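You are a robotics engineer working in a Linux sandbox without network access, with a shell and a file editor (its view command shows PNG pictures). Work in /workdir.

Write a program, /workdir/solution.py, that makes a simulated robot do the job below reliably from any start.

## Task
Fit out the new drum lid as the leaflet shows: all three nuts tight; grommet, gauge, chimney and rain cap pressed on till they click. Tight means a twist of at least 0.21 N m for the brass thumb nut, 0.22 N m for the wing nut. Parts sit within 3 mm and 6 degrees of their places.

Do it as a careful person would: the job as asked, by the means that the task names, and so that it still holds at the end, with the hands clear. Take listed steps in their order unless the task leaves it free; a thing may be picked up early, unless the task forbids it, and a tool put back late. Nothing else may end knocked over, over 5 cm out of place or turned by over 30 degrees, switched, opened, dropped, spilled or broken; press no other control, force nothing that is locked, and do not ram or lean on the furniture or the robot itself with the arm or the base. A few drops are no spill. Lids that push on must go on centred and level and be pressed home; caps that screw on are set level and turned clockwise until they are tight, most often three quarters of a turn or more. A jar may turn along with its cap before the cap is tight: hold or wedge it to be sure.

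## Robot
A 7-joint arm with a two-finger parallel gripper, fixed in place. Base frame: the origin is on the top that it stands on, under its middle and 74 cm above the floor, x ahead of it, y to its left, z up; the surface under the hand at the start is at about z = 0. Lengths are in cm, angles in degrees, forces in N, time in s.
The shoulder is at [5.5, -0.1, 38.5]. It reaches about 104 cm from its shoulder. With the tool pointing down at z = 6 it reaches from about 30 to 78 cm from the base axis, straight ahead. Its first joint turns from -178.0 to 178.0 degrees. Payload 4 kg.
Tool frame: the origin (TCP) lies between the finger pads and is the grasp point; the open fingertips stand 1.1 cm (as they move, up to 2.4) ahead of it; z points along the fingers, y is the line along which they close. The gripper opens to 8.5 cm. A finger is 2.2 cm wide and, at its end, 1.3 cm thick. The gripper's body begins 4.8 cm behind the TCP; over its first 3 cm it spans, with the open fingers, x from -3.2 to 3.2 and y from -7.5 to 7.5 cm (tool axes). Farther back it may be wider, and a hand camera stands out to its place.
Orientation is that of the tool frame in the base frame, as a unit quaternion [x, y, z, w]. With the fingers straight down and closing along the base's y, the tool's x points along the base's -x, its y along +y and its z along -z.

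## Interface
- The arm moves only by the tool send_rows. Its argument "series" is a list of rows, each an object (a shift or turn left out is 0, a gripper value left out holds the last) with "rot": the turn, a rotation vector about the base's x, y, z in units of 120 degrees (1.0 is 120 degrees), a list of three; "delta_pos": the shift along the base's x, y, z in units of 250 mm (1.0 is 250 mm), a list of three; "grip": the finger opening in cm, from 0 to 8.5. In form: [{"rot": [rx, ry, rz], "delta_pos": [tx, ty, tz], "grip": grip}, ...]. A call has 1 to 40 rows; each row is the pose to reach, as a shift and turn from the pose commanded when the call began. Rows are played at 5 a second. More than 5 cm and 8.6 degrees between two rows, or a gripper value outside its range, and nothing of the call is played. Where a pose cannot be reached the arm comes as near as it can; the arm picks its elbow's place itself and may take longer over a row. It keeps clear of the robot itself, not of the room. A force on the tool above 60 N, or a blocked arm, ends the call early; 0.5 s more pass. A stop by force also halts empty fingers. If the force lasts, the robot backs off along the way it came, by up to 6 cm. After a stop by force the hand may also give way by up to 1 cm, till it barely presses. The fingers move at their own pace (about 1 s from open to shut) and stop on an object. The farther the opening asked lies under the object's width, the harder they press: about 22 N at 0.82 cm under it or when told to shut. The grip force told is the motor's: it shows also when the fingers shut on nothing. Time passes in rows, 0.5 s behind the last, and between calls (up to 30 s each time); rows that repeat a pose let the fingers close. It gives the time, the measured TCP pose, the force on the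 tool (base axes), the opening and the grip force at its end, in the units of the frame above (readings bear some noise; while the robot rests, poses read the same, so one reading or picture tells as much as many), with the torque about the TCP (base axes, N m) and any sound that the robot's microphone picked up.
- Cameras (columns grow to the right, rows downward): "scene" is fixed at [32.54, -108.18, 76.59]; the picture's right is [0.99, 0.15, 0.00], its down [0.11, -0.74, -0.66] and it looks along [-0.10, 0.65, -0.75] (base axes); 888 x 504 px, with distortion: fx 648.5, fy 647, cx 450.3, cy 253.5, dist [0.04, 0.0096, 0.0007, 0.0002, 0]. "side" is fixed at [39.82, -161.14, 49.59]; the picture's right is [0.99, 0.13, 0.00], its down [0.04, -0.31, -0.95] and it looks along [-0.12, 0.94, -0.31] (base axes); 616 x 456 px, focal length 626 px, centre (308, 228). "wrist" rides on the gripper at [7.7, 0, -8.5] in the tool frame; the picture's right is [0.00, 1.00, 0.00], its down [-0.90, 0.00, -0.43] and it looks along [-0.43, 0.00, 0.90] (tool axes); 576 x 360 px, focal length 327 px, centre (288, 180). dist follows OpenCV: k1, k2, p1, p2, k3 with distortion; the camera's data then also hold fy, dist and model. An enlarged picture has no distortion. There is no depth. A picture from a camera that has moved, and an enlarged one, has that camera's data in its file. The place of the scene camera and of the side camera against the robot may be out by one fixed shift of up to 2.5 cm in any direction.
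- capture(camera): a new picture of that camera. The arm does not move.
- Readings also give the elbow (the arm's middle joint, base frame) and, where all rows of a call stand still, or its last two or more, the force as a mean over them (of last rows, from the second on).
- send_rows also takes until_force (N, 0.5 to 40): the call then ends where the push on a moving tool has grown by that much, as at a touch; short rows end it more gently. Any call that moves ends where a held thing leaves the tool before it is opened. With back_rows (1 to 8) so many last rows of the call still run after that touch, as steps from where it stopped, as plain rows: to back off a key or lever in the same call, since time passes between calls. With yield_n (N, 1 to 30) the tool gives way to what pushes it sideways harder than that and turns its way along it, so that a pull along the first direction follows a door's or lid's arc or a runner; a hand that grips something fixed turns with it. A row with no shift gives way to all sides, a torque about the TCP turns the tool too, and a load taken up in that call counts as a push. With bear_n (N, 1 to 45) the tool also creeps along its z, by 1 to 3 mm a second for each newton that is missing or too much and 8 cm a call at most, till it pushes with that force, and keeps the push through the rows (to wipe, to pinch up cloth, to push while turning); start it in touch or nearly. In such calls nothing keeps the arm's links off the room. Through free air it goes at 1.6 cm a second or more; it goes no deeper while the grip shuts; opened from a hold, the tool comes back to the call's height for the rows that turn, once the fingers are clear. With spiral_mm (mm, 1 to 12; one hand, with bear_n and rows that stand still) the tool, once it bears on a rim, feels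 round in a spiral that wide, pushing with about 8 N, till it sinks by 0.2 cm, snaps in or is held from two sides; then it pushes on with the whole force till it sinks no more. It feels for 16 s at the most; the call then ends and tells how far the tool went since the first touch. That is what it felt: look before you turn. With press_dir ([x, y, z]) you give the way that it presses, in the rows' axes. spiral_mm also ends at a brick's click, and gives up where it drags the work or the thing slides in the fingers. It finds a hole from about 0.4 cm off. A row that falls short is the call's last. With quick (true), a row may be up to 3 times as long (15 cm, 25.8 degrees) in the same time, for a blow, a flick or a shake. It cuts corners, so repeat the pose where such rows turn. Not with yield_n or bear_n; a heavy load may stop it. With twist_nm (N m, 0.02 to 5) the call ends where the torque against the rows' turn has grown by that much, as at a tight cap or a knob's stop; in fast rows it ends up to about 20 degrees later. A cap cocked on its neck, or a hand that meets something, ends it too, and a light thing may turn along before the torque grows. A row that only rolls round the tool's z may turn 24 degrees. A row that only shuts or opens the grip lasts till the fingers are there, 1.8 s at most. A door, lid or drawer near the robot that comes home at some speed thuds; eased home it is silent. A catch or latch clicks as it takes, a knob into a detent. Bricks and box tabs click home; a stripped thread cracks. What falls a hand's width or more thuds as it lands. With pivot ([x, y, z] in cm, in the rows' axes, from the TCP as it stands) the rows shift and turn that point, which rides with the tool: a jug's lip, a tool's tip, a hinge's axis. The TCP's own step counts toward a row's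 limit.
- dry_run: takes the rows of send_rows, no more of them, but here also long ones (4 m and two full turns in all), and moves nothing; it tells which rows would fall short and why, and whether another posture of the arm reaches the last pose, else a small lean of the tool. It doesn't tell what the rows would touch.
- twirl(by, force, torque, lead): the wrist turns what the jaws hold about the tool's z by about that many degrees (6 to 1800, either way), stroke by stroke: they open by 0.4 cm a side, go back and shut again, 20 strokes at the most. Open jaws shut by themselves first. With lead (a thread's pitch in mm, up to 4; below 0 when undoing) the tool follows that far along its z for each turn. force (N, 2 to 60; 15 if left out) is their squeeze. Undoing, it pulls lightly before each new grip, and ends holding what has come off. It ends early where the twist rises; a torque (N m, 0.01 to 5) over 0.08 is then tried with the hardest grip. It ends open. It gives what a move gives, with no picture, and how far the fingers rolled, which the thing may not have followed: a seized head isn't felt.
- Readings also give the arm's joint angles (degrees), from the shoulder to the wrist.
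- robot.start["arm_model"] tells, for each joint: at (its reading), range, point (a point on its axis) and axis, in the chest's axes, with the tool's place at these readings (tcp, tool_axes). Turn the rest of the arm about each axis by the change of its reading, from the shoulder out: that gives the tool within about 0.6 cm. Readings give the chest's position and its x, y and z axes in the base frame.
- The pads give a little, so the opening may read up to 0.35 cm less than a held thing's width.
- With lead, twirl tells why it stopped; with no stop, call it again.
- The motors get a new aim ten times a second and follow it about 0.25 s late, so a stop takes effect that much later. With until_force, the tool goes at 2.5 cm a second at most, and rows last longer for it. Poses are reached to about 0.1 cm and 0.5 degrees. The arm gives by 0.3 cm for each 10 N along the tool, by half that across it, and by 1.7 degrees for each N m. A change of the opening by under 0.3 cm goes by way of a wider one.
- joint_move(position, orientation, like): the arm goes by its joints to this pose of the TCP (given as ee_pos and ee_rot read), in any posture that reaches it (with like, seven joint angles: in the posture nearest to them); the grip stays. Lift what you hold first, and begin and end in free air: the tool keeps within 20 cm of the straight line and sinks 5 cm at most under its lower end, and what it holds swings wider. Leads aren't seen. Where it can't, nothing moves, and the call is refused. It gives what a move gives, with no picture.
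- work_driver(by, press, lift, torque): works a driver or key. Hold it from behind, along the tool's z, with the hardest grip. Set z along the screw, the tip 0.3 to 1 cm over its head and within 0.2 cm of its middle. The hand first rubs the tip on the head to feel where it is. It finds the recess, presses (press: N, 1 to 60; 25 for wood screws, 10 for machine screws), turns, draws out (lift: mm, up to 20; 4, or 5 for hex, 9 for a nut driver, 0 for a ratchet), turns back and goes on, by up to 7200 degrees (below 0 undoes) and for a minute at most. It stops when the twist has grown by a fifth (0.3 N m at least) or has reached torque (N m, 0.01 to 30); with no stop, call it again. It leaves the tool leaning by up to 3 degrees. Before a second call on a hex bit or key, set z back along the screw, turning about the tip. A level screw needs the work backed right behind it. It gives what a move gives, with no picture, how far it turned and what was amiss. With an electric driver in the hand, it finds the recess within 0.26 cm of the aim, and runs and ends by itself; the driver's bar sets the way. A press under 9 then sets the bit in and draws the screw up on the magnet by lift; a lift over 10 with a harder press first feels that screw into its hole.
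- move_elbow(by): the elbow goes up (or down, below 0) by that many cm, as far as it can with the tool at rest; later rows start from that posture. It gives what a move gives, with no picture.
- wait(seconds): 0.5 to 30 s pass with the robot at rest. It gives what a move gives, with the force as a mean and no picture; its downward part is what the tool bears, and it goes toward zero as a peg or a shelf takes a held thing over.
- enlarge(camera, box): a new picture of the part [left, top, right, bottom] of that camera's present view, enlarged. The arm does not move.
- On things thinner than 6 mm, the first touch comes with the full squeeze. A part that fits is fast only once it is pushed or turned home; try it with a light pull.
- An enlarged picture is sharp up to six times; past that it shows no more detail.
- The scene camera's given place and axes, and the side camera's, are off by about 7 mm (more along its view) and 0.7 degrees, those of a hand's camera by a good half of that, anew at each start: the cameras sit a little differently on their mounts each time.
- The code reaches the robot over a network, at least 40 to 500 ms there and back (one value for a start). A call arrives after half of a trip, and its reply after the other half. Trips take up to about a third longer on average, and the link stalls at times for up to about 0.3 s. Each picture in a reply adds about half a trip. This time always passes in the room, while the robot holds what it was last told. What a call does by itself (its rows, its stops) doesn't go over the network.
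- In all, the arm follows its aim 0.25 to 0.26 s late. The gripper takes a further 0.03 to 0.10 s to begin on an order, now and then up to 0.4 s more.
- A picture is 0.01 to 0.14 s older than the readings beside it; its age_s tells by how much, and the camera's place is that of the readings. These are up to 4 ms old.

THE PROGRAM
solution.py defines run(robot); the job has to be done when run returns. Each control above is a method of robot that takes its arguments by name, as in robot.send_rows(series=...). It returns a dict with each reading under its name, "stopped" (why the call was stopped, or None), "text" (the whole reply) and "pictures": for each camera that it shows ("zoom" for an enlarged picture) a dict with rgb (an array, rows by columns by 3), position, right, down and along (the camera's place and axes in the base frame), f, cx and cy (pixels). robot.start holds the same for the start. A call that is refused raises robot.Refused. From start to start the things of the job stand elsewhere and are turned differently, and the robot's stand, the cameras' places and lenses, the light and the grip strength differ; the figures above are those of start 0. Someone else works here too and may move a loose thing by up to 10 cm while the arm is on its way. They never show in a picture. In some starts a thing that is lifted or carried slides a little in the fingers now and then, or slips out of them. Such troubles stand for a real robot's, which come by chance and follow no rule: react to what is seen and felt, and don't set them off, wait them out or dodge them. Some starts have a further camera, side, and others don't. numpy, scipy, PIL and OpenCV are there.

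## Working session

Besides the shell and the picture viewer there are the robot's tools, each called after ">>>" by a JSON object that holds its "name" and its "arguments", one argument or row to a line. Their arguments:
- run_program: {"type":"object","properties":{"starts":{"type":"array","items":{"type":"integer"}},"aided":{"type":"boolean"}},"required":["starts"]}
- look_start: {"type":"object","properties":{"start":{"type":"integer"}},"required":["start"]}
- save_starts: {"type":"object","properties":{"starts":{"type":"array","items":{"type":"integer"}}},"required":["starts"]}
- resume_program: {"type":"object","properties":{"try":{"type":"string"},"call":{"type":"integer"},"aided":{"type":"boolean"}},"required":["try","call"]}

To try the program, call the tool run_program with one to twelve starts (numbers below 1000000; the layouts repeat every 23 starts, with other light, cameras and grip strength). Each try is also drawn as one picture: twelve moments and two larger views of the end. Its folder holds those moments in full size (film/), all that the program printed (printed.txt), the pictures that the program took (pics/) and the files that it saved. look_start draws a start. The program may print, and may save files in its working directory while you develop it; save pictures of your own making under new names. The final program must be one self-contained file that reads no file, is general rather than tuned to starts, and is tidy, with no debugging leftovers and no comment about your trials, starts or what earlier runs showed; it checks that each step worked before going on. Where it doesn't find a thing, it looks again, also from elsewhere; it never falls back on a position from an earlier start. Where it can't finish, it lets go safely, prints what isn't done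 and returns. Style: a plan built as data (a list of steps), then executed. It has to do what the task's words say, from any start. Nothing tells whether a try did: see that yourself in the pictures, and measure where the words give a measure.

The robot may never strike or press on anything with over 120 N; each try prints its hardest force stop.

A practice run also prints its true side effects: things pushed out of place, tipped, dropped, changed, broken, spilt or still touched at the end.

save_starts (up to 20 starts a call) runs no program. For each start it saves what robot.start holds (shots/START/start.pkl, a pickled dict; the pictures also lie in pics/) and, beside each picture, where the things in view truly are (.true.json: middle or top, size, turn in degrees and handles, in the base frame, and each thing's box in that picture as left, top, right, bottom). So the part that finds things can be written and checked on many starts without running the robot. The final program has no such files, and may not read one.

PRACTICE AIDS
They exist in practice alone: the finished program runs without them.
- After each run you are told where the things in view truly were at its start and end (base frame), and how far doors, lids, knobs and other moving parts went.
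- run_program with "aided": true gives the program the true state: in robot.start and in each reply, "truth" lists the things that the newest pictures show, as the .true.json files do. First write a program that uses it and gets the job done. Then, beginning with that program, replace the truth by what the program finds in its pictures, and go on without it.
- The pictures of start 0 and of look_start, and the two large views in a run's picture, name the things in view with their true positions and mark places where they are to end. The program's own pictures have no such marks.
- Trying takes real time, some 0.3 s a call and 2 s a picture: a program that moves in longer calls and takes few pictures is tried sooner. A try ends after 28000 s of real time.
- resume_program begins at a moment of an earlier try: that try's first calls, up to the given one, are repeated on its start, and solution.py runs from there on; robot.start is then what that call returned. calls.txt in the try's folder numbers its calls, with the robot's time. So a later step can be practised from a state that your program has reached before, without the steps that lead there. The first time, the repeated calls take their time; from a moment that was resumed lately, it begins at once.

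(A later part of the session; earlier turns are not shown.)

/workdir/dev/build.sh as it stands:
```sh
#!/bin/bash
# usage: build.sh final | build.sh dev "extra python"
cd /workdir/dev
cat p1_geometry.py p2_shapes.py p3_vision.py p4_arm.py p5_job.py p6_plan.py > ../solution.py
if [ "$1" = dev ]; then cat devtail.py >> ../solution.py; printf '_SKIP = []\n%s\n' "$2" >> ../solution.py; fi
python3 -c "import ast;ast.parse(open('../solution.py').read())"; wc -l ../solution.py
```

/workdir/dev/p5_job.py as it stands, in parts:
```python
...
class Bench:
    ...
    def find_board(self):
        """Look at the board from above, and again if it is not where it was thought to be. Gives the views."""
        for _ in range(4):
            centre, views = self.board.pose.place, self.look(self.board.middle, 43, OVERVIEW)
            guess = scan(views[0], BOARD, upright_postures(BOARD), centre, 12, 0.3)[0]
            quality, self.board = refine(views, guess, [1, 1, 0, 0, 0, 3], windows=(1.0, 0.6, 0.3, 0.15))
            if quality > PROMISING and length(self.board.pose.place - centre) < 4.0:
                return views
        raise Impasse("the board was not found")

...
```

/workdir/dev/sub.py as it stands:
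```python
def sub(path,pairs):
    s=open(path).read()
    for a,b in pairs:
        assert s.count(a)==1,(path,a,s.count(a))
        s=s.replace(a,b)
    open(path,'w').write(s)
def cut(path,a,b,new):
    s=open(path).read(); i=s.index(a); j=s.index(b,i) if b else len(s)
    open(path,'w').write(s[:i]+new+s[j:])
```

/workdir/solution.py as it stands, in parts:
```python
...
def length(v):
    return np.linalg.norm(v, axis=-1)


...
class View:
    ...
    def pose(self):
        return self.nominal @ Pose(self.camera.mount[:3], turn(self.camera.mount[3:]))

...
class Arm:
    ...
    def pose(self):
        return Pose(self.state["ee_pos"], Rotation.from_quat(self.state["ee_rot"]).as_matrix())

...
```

View /tmp/m.png

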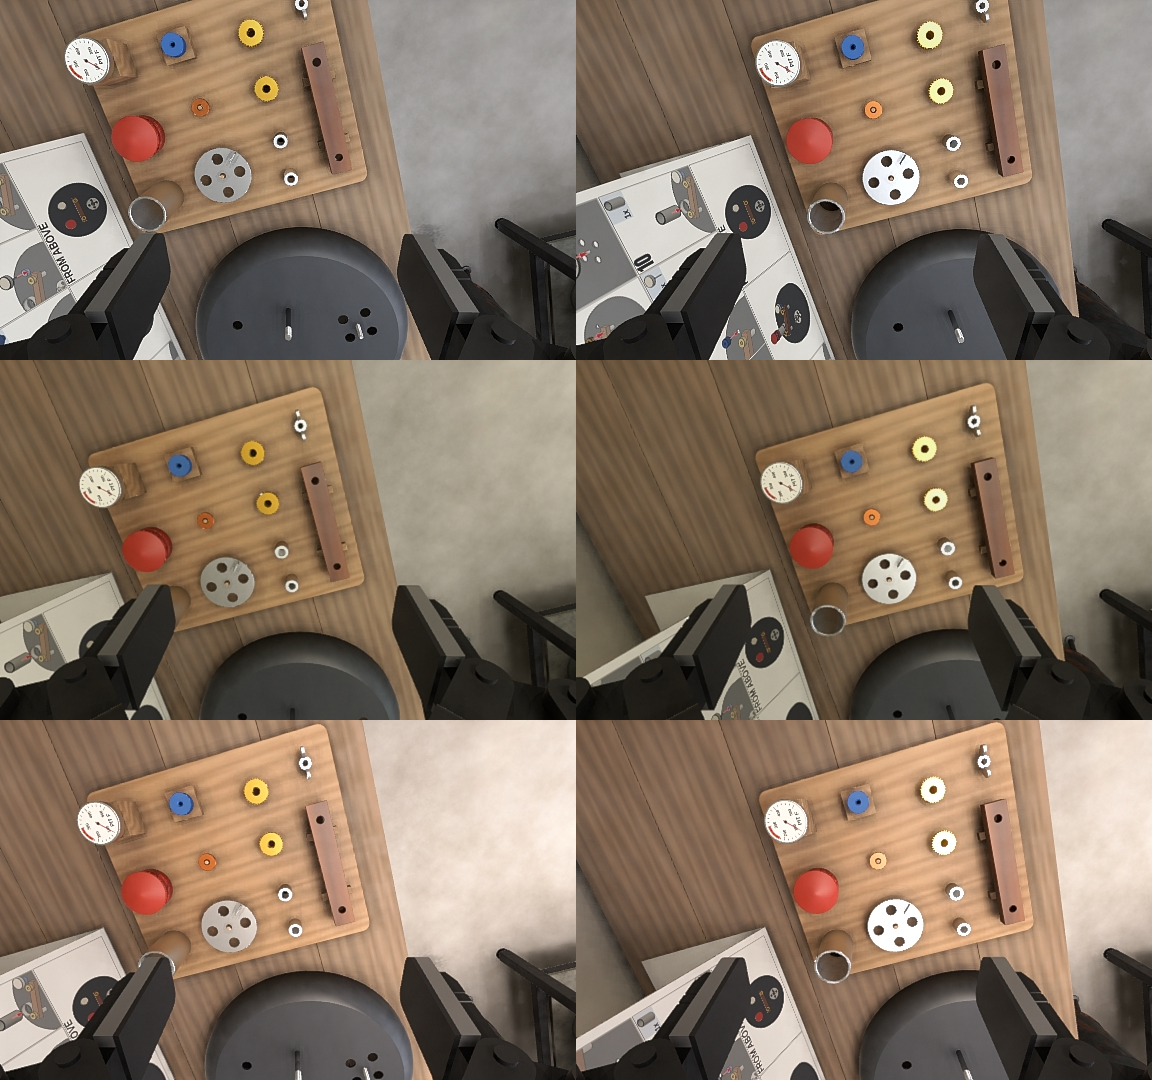

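```bash
cd /workdir/dev && python3 - <<'EOF'
from sub import sub
sub('p5_job.py',[('length(self.board.pose.place - centre) < 4.0','length(self.board.pose.place - centre) < 2.0')])
EOF
./build.sh final; awk 'length>120' ../solution.py | wc -l; grep -c "development only" ../solution.py; cp ../solution.py bak/final_032.py
```

```text
1731 ../solution.py
0
0
```

>>> {"name": "run_program", "arguments": {
  "starts": [17,18,19,20,21,22,33],
  "aided": false
}}

```text
start 17: the program ran to its end; ended at 1290 s after 676 calls; force stops 0; side effects: none; picture: runs/032_start17/film.png
truly, at the start (base frame, cm): new drum lid middle [15.5, -32.5, 5.0], turned -45.0 degrees; steel spacer middle [27.3, -55.3, 2.2], turned -45.0 degrees; steel spacer middle [30.8, -58.8, 2.2], turned -45.0 degrees; wooden handle bar middle [27.6, -64.8, 2.8], turned -45.0 degrees; damper disc middle [35.0, -51.0, 2.9], turned -45.0 degrees; copper washer middle [41.4, -57.4, 2.2], turned -45.0 degrees; brass thumb nut middle [35.4, -63.4, 1.8], turned -45.0 degrees; brass thumb nut middle [40.0, -68.0, 1.8], turned -45.0 degrees; wing nut middle [36.5, -73.6, 2.1], turned -45.0 degrees; chimney pipe middle [40.3, -44.3, 4.5], turned -45.0 degrees; red rain cap middle [46.4, -50.3, 3.0], turned -45.0 degrees; blue grommet middle [47.1, -62.3, 2.4], turned -45.0 degrees; pit gauge middle [52.7, -56.7, 4.5], turned -45.0 degrees; leaflet middle [48.1, -24.3, 13.3], turned -42.0 degrees
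truly, at the end (base frame, cm): new drum lid middle [15.2, -32.5, 5.0], turned -45.0 degrees; steel spacer middle [11.1, -28.4, 5.7], turned -52.0 degrees; steel spacer middle [19.3, -36.7, 5.7], turned -45.0 degrees; wooden handle bar middle [15.2, -32.6, 7.7], turned -45.0 degrees; damper disc middle [9.3, -38.4, 5.2], turned -45.0 degrees; copper washer middle [9.3, -38.4, 5.0], turned -46.0 degrees; brass thumb nut middle [11.2, -28.4, 9.2], turned -66.0 degrees; brass thumb nut middle [19.3, -36.6, 9.2], turned -32.0 degrees; wing nut middle [9.3, -38.3, 6.3], turned -28.0 degrees; chimney pipe middle [16.6, -23.0, 8.0], turned -45.0 degrees; red rain cap middle [16.6, -23.0, 12.4], turned -45.0 degrees; blue grommet middle [24.9, -31.4, 4.7], turned -89.0 degrees; pit gauge middle [24.9, -31.4, 4.6], turned -46.0 degrees; leaflet middle [48.1, -24.3, 13.3], turned -42.0 degrees
first spacer: in place
second spacer: in place
handle bar: in place
first thumb nut: tight at 0.41 N m
second thumb nut: tight at 0.30 N m
damper disc: in place
washer: in place
wing nut: tight at 0.37 N m
grommet: latched
gauge: latched
chimney: latched
rain cap: latched

start 18: the program ran to its end; ended at 1259 s after 756 calls; force stops 0; side effects: none; picture: runs/032_start18/film.png
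truly, at the start (base frame, cm): new drum lid middle [14.8, -33.6, 5.0], turned -42.0 degrees; steel spacer middle [28.3, -53.7, 2.2], turned -45.0 degrees; steel spacer middle [31.8, -57.3, 2.2], turned -45.0 degrees; wooden handle bar middle [28.6, -63.3, 2.8], turned -45.0 degrees; damper disc middle [36.1, -49.5, 2.9], turned -45.0 degrees; copper washer middle [42.4, -55.9, 2.2], turned -45.0 degrees; brass thumb nut middle [36.4, -61.9, 1.8], turned -45.0 degrees; brass thumb nut middle [41.0, -66.5, 1.8], turned -45.0 degrees; wing nut middle [37.5, -72.1, 2.1], turned -45.0 degrees; chimney pipe middle [41.4, -42.8, 4.5], turned -45.0 degrees; red rain cap middle [47.4, -48.8, 3.0], turned -45.0 degrees; blue grommet middle [48.1, -60.8, 2.4], turned -45.0 degrees; pit gauge middle [53.7, -55.2, 4.5], turned -45.0 degrees
truly, at the end (base frame, cm): new drum lid middle [14.8, -33.6, 5.0], turned -42.0 degrees; steel spacer middle [10.5, -29.7, 5.7], turned -37.0 degrees; steel spacer middle [19.0, -37.5, 5.7], turned -42.0 degrees; wooden handle bar middle [14.8, -33.6, 7.7], turned -42.0 degrees; damper disc middle [9.3, -39.7, 5.2], turned -42.0 degrees; copper washer middle [9.2, -39.7, 5.0], turned -42.0 degrees; brass thumb nut middle [10.5, -29.7, 9.2], turned -75.0 degrees; brass thumb nut middle [19.1, -37.5, 9.2], turned -51.0 degrees; wing nut middle [9.2, -39.7, 6.3], turned -40.0 degrees; chimney pipe middle [15.6, -24.1, 8.0], turned -43.0 degrees; red rain cap middle [15.6, -24.1, 12.4], turned -44.0 degrees; blue grommet middle [24.3, -32.0, 4.7], turned -87.0 degrees; pit gauge middle [24.3, -32.0, 4.6], turned -43.0 degrees; leaflet middle [44.2, -22.1, 13.3], turned -43.0 degrees
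first spacer: in place
second spacer: in place
handle bar: in place
first thumb nut: tight at 0.31 N m
second thumb nut: tight at 0.38 N m
damper disc: in place
washer: in place
wing nut: tight at 0.32 N m
grommet: latched
gauge: latched
chimney: latched
rain cap: latched

start 19: the program ran to its end; ended at 1573 s after 796 calls; force stops 0; side effects: none; picture: runs/032_start19/film.png
truly, at the start (base frame, cm): new drum lid middle [14.0, -32.6, 5.0], turned -42.0 degrees; steel spacer middle [27.9, -55.2, 2.2], turned -44.0 degrees; steel spacer middle [31.5, -58.7, 2.2], turned -44.0 degrees; wooden handle bar middle [28.4, -64.8, 2.8], turned -44.0 degrees; damper disc middle [35.6, -50.9, 2.9], turned -44.0 degrees; copper washer middle [42.1, -57.1, 2.2], turned -44.0 degrees; brass thumb nut middle [36.2, -63.2, 1.8], turned -44.0 degrees; brass thumb nut middle [40.8, -67.7, 1.8], turned -44.0 degrees; wing nut middle [37.4, -73.5, 2.1], turned -44.0 degrees; chimney pipe middle [40.8, -44.0, 4.5], turned -44.0 degrees; red rain cap middle [46.9, -49.9, 3.0], turned -44.0 degrees; blue grommet middle [47.8, -61.9, 2.4], turned -44.0 degrees; pit gauge middle [53.4, -56.2, 4.5], turned -44.0 degrees
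truly, at the end (base frame, cm): new drum lid middle [13.9, -32.5, 5.0], turned -42.0 degrees; steel spacer middle [9.7, -28.6, 5.7], turned -24.0 degrees; steel spacer middle [18.3, -36.4, 5.7], turned -41.0 degrees; wooden handle bar middle [14.0, -32.6, 7.7], turned -42.0 degrees; damper disc middle [8.4, -38.7, 5.2], turned -42.0 degrees; copper washer middle [8.4, -38.7, 5.0], turned -42.0 degrees; brass thumb nut middle [9.6, -28.6, 9.2], turned -56.0 degrees; brass thumb nut middle [18.3, -36.4, 9.2], turned -8.0 degrees; wing nut middle [8.4, -38.7, 6.3], turned -43.0 degrees; chimney pipe middle [14.7, -23.0, 8.0], turned -40.0 degrees; red rain cap middle [14.7, -23.0, 12.4], turned -39.0 degrees; blue grommet middle [23.5, -30.8, 4.7], turned -85.0 degrees; pit gauge middle [23.5, -30.8, 4.6], turned -43.0 degrees; leaflet middle [44.9, -22.3, 13.3], turned -47.0 degrees
first spacer: the part slipped out of the fingers; trying again
first spacer: in place
second spacer: in place
handle bar: in place
first thumb nut: the part is no longer where it was; trying again
first thumb nut: tight at 0.33 N m
second thumb nut: tight at 0.42 N m
damper disc: in place
washer: in place
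wing nut: tight at 0.39 N m
grommet: latched
gauge: latched
chimney: latched
rain cap: latched

start 20: the program ran to its end; ended at 1211 s after 666 calls; force stops 0; side effects: none; picture: runs/032_start20/film.png
truly, at the start (base frame, cm): new drum lid middle [15.3, -32.7, 5.0], turned -49.0 degrees; steel spacer middle [28.3, -53.7, 2.2], turned -45.0 degrees; steel spacer middle [31.8, -57.3, 2.2], turned -45.0 degrees; wooden handle bar middle [28.6, -63.3, 2.8], turned -45.0 degrees; damper disc middle [36.1, -49.5, 2.9], turned -45.0 degrees; copper washer middle [42.4, -55.9, 2.2], turned -45.0 degrees; brass thumb nut middle [36.4, -61.9, 1.8], turned -45.0 degrees; brass thumb nut middle [41.0, -66.5, 1.8], turned -45.0 degrees; wing nut middle [37.5, -72.1, 2.1], turned -45.0 degrees; chimney pipe middle [41.4, -42.8, 4.5], turned -45.0 degrees; red rain cap middle [47.4, -48.8, 3.0], turned -45.0 degrees; blue grommet middle [48.1, -60.8, 2.4], turned -45.0 degrees; pit gauge middle [53.7, -55.2, 4.5], turned -45.0 degrees; leaflet middle [44.5, -21.9, 13.3], turned -45.0 degrees; hardware board middle [39.2, -56.9, 2.8], turned -45.0 degrees
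truly, at the end (base frame, cm): new drum lid middle [15.2, -32.6, 5.0], turned -49.0 degrees; steel spacer middle [11.4, -28.3, 5.7], turned -54.0 degrees; steel spacer middle [18.9, -37.1, 5.7], turned -35.0 degrees; wooden handle bar middle [15.2, -32.7, 7.7], turned -49.0 degrees; damper disc middle [8.8, -38.1, 5.2], turned -50.0 degrees; copper washer middle [8.9, -38.1, 5.0], turned -47.0 degrees; brass thumb nut middle [11.4, -28.2, 9.2], turned -66.0 degrees; brass thumb nut middle [19.0, -37.0, 9.2], turned -62.0 degrees; wing nut middle [8.9, -38.1, 6.3], turned -57.0 degrees; chimney pipe middle [17.2, -23.3, 8.0], turned -49.0 degrees; red rain cap middle [17.2, -23.3, 12.4], turned -50.0 degrees; blue grommet middle [24.9, -32.2, 4.7], turned -66.0 degrees; pit gauge middle [24.9, -32.2, 4.6], turned -50.0 degrees; leaflet middle [44.5, -21.9, 13.3], turned -45.0 degrees
first spacer: in place
second spacer: in place
handle bar: in place
first thumb nut: tight at 0.32 N m
second thumb nut: tight at 0.30 N m
damper disc: in place
washer: in place
wing nut: tight at 0.32 N m
grommet: latched
gauge: latched
chimney: latched
rain cap: latched

start 21: the program ran to its end; ended at 1370 s after 727 calls; force stops 0; side effects: none; picture: runs/032_start21/film.png
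truly, at the start (base frame, cm): new drum lid middle [12.9, -32.1, 5.0], turned -45.0 degrees; steel spacer middle [28.3, -53.7, 2.2], turned -45.0 degrees; steel spacer middle [31.8, -57.3, 2.2], turned -45.0 degrees; wooden handle bar middle [28.6, -63.3, 2.8], turned -45.0 degrees; damper disc middle [36.1, -49.5, 2.9], turned -45.0 degrees; copper washer middle [42.4, -55.9, 2.2], turned -45.0 degrees; brass thumb nut middle [36.4, -61.9, 1.8], turned -45.0 degrees; brass thumb nut middle [41.0, -66.5, 1.8], turned -45.0 degrees; wing nut middle [37.5, -72.1, 2.1], turned -45.0 degrees; chimney pipe middle [41.4, -42.8, 4.5], turned -45.0 degrees; red rain cap middle [47.4, -48.8, 3.0], turned -45.0 degrees; blue grommet middle [48.1, -60.8, 2.4], turned -45.0 degrees; pit gauge middle [53.7, -55.2, 4.5], turned -45.0 degrees; leaflet middle [45.2, -21.7, 13.3], turned -44.0 degrees
truly, at the end (base frame, cm): new drum lid middle [12.8, -32.1, 5.0], turned -45.0 degrees; steel spacer middle [8.6, -28.0, 5.7], turned -45.0 degrees; steel spacer middle [16.9, -36.1, 5.7], turned -45.0 degrees; wooden handle bar middle [12.9, -32.1, 7.7], turned -45.0 degrees; damper disc middle [6.9, -38.0, 5.2], turned -45.0 degrees; copper washer middle [6.8, -37.9, 5.0], turned -58.0 degrees; brass thumb nut middle [8.7, -28.0, 9.2], turned -62.0 degrees; brass thumb nut middle [16.9, -36.2, 9.2], turned -32.0 degrees; wing nut middle [6.9, -37.9, 6.3], turned -72.0 degrees; chimney pipe middle [14.1, -22.6, 8.0], turned -41.0 degrees; red rain cap middle [14.1, -22.6, 12.4], turned -48.0 degrees; blue grommet middle [22.4, -30.9, 4.7], turned -15.0 degrees; pit gauge middle [22.4, -30.9, 4.6], turned -45.0 degrees; leaflet middle [45.2, -21.7, 13.3], turned -44.0 degrees
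truly, parts that move: brown takeout box right front ear turns from 90 (shut) to 0 (open) degrees: -0 at the start, -0 to -0 on the way, -0 at the end; brown takeout box left front ear turns from 90 (shut) to 0 (open) degrees: -0 at the start, -0 to -0 on the way, -0 at the end; brown takeout box left inner wall turns from 90 (shut) to 0 (open) degrees: 0 at the start, 0 to 0 on the way, 0 at the end; brown takeout box front wall turns from 90 (shut) to 0 (open) degrees: 0 at the start, 0 to 0 on the way, 0 at the end; brown takeout box right inner wall turns from 90 (shut) to 0 (open) degrees: 0 at the start, 0 to 0 on the way, 0 at the end; brown takeout box right outer wall turns from 90 (shut) to 0 (open) degrees: 0 at the start, 0 to 0 on the way, 0 at the end; brown takeout box right wall top turns from 90 (shut) to 0 (open) degrees: 0 at the start, 0 to 0 on the way, 0 at the end; brown takeout box left wall top turns from 90 (shut) to 0 (open) degrees: 0 at the start, 0 to 0 on the way, 0 at the end
first spacer: in place
second spacer: in place
handle bar: in place
first thumb nut: tight at 0.35 N m
second thumb nut: tight at 0.30 N m
damper disc: in place
washer: in place
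wing nut: the part slipped out of the fingers; trying again
wing nut: tight at 0.32 N m
grommet: latched
gauge: latched
chimney: latched
rain cap: latched

start 22: the program ran to its end; ended at 1148 s after 646 calls; force stops 0; side effects: none; picture: runs/032_start22/film.png
truly, at the start (base frame, cm): new drum lid middle [15.3, -33.9, 5.0], turned -44.0 degrees; steel spacer middle [28.5, -54.3, 2.2], turned -44.0 degrees; steel spacer middle [32.1, -57.8, 2.2], turned -44.0 degrees; wooden handle bar middle [29.0, -63.9, 2.8], turned -44.0 degrees; damper disc middle [36.2, -49.9, 2.9], turned -44.0 degrees; copper washer middle [42.7, -56.1, 2.2], turned -44.0 degrees; brass thumb nut middle [36.8, -62.3, 1.8], turned -44.0 degrees; brass thumb nut middle [41.5, -66.8, 1.8], turned -44.0 degrees; wing nut middle [38.1, -72.5, 2.1], turned -44.0 degrees; chimney pipe middle [41.3, -43.1, 4.5], turned -44.0 degrees; red rain cap middle [47.5, -49.0, 3.0], turned -44.0 degrees; blue grommet middle [48.4, -61.0, 2.4], turned -44.0 degrees; pit gauge middle [54.0, -55.2, 4.5], turned -44.0 degrees
truly, at the end (base frame, cm): new drum lid middle [15.2, -33.8, 5.0], turned -44.0 degrees; steel spacer middle [11.1, -29.8, 5.7], turned -36.0 degrees; steel spacer middle [19.3, -37.8, 5.7], turned -43.0 degrees; wooden handle bar middle [15.3, -33.8, 7.7], turned -44.0 degrees; damper disc middle [9.4, -39.9, 5.2], turned -44.0 degrees; copper washer middle [9.4, -39.9, 5.0], turned -45.0 degrees; brass thumb nut middle [11.1, -29.8, 9.2], turned -58.0 degrees; brass thumb nut middle [19.4, -37.9, 9.2], turned -31.0 degrees; wing nut middle [9.5, -39.8, 6.3], turned -37.0 degrees; chimney pipe middle [16.4, -24.3, 8.0], turned -42.0 degrees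; red rain cap middle [16.4, -24.3, 12.4], turned -43.0 degrees; blue grommet middle [24.8, -32.6, 4.7], turned -72.0 degrees; pit gauge middle [24.9, -32.6, 4.6], turned -44.0 degrees; leaflet middle [50.8, -27.2, 13.3], turned -45.0 degrees
truly, parts that move: brown takeout box front wall turns from 90 (shut) to 0 (open) degrees: 0 at the start, 0 to 0 on the way, 0 at the end; brown takeout box left front ear turns from 90 (shut) to 0 (open) degrees: -0 at the start, -0 to -0 on the way, -0 at the end; brown takeout box left inner wall turns from 90 (shut) to 0 (open) degrees: 0 at the start, 0 to 0 on the way, 0 at the end; brown takeout box left outer wall turns from 90 (shut) to 0 (open) degrees: 0 at the start, 0 to 0 on the way, 0 at the end
first spacer: in place
second spacer: in place
handle bar: in place
first thumb nut: tight at 0.30 N m
second thumb nut: tight at 0.33 N m
damper disc: in place
washer: in place
wing nut: tight at 0.31 N m
grommet: latched
gauge: latched
chimney: latched
rain cap: latched

start 33: the program ran to its end; ended at 1168 s after 698 calls; force stops 0; side effects: none; picture: runs/032_start33/film.png
truly, at the start (base frame, cm): new drum lid middle [14.3, -33.1, 5.0], turned -48.0 degrees; steel spacer middle [28.3, -53.7, 2.2], turned -45.0 degrees; steel spacer middle [31.8, -57.3, 2.2], turned -45.0 degrees; wooden handle bar middle [28.6, -63.3, 2.8], turned -45.0 degrees; damper disc middle [36.1, -49.5, 2.9], turned -45.0 degrees; copper washer middle [42.4, -55.9, 2.2], turned -45.0 degrees; brass thumb nut middle [36.4, -61.9, 1.8], turned -45.0 degrees; brass thumb nut middle [41.0, -66.5, 1.8], turned -45.0 degrees; wing nut middle [37.5, -72.1, 2.1], turned -45.0 degrees; chimney pipe middle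 [41.4, -42.8, 4.5], turned -45.0 degrees; red rain cap middle [47.4, -48.8, 3.0], turned -45.0 degrees; blue grommet middle [48.1, -60.8, 2.4], turned -45.0 degrees; pit gauge middle [53.7, -55.2, 4.5], turned -45.0 degrees; leaflet middle [41.9, -21.1, 13.3], turned -45.0 degrees; hardware board middle [39.2, -56.9, 2.8], turned -45.0 degrees
truly, at the end (base frame, cm): new drum lid middle [14.3, -33.0, 5.0], turned -48.0 degrees; steel spacer middle [10.5, -28.7, 5.7], turned -54.0 degrees; steel spacer middle [18.3, -37.3, 5.7], turned -47.0 degrees; wooden handle bar middle [14.4, -33.0, 7.7], turned -48.0 degrees; damper disc middle [8.1, -38.7, 5.2], turned -48.0 degrees; copper washer middle [8.1, -38.7, 5.0], turned -48.0 degrees; brass thumb nut middle [10.4, -28.7, 9.2], turned -68.0 degrees; brass thumb nut middle [18.2, -37.3, 9.2], turned -77.0 degrees; wing nut middle [8.2, -38.6, 6.3], turned -49.0 degrees; chimney pipe middle [16.0, -23.6, 8.0], turned -47.0 degrees; red rain cap middle [16.0, -23.6, 12.4], turned -44.0 degrees; blue grommet middle [24.0, -32.3, 4.7], turned -17.0 degrees; pit gauge middle [24.0, -32.3, 4.6], turned -48.0 degrees; leaflet middle [41.9, -21.1, 13.3], turned -45.0 degrees
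truly, parts that move: brown takeout box right front ear turns from 90 (shut) to 0 (open) degrees: -0 at the start, -0 to -0 on the way, -0 at the end; brown takeout box right inner wall turns from 90 (shut) to 0 (open) degrees: 0 at the start, 0 to 0 on the way, 0 at the end; brown takeout box right outer wall turns from 90 (shut) to 0 (open) degrees: 0 at the start, 0 to 0 on the way, 0 at the end; brown takeout box right wall top turns from 90 (shut) to 0 (open) degrees: 0 at the start, 0 to 0 on the way, 0 at the end
first spacer: in place
second spacer: in place
handle bar: in place
first thumb nut: tight at 0.34 N m
second thumb nut: tight at 0.31 N m
damper disc: in place
washer: in place
wing nut: tight at 0.34 N m
grommet: latched
gauge: latched
chimney: latched
rain cap: latched
```

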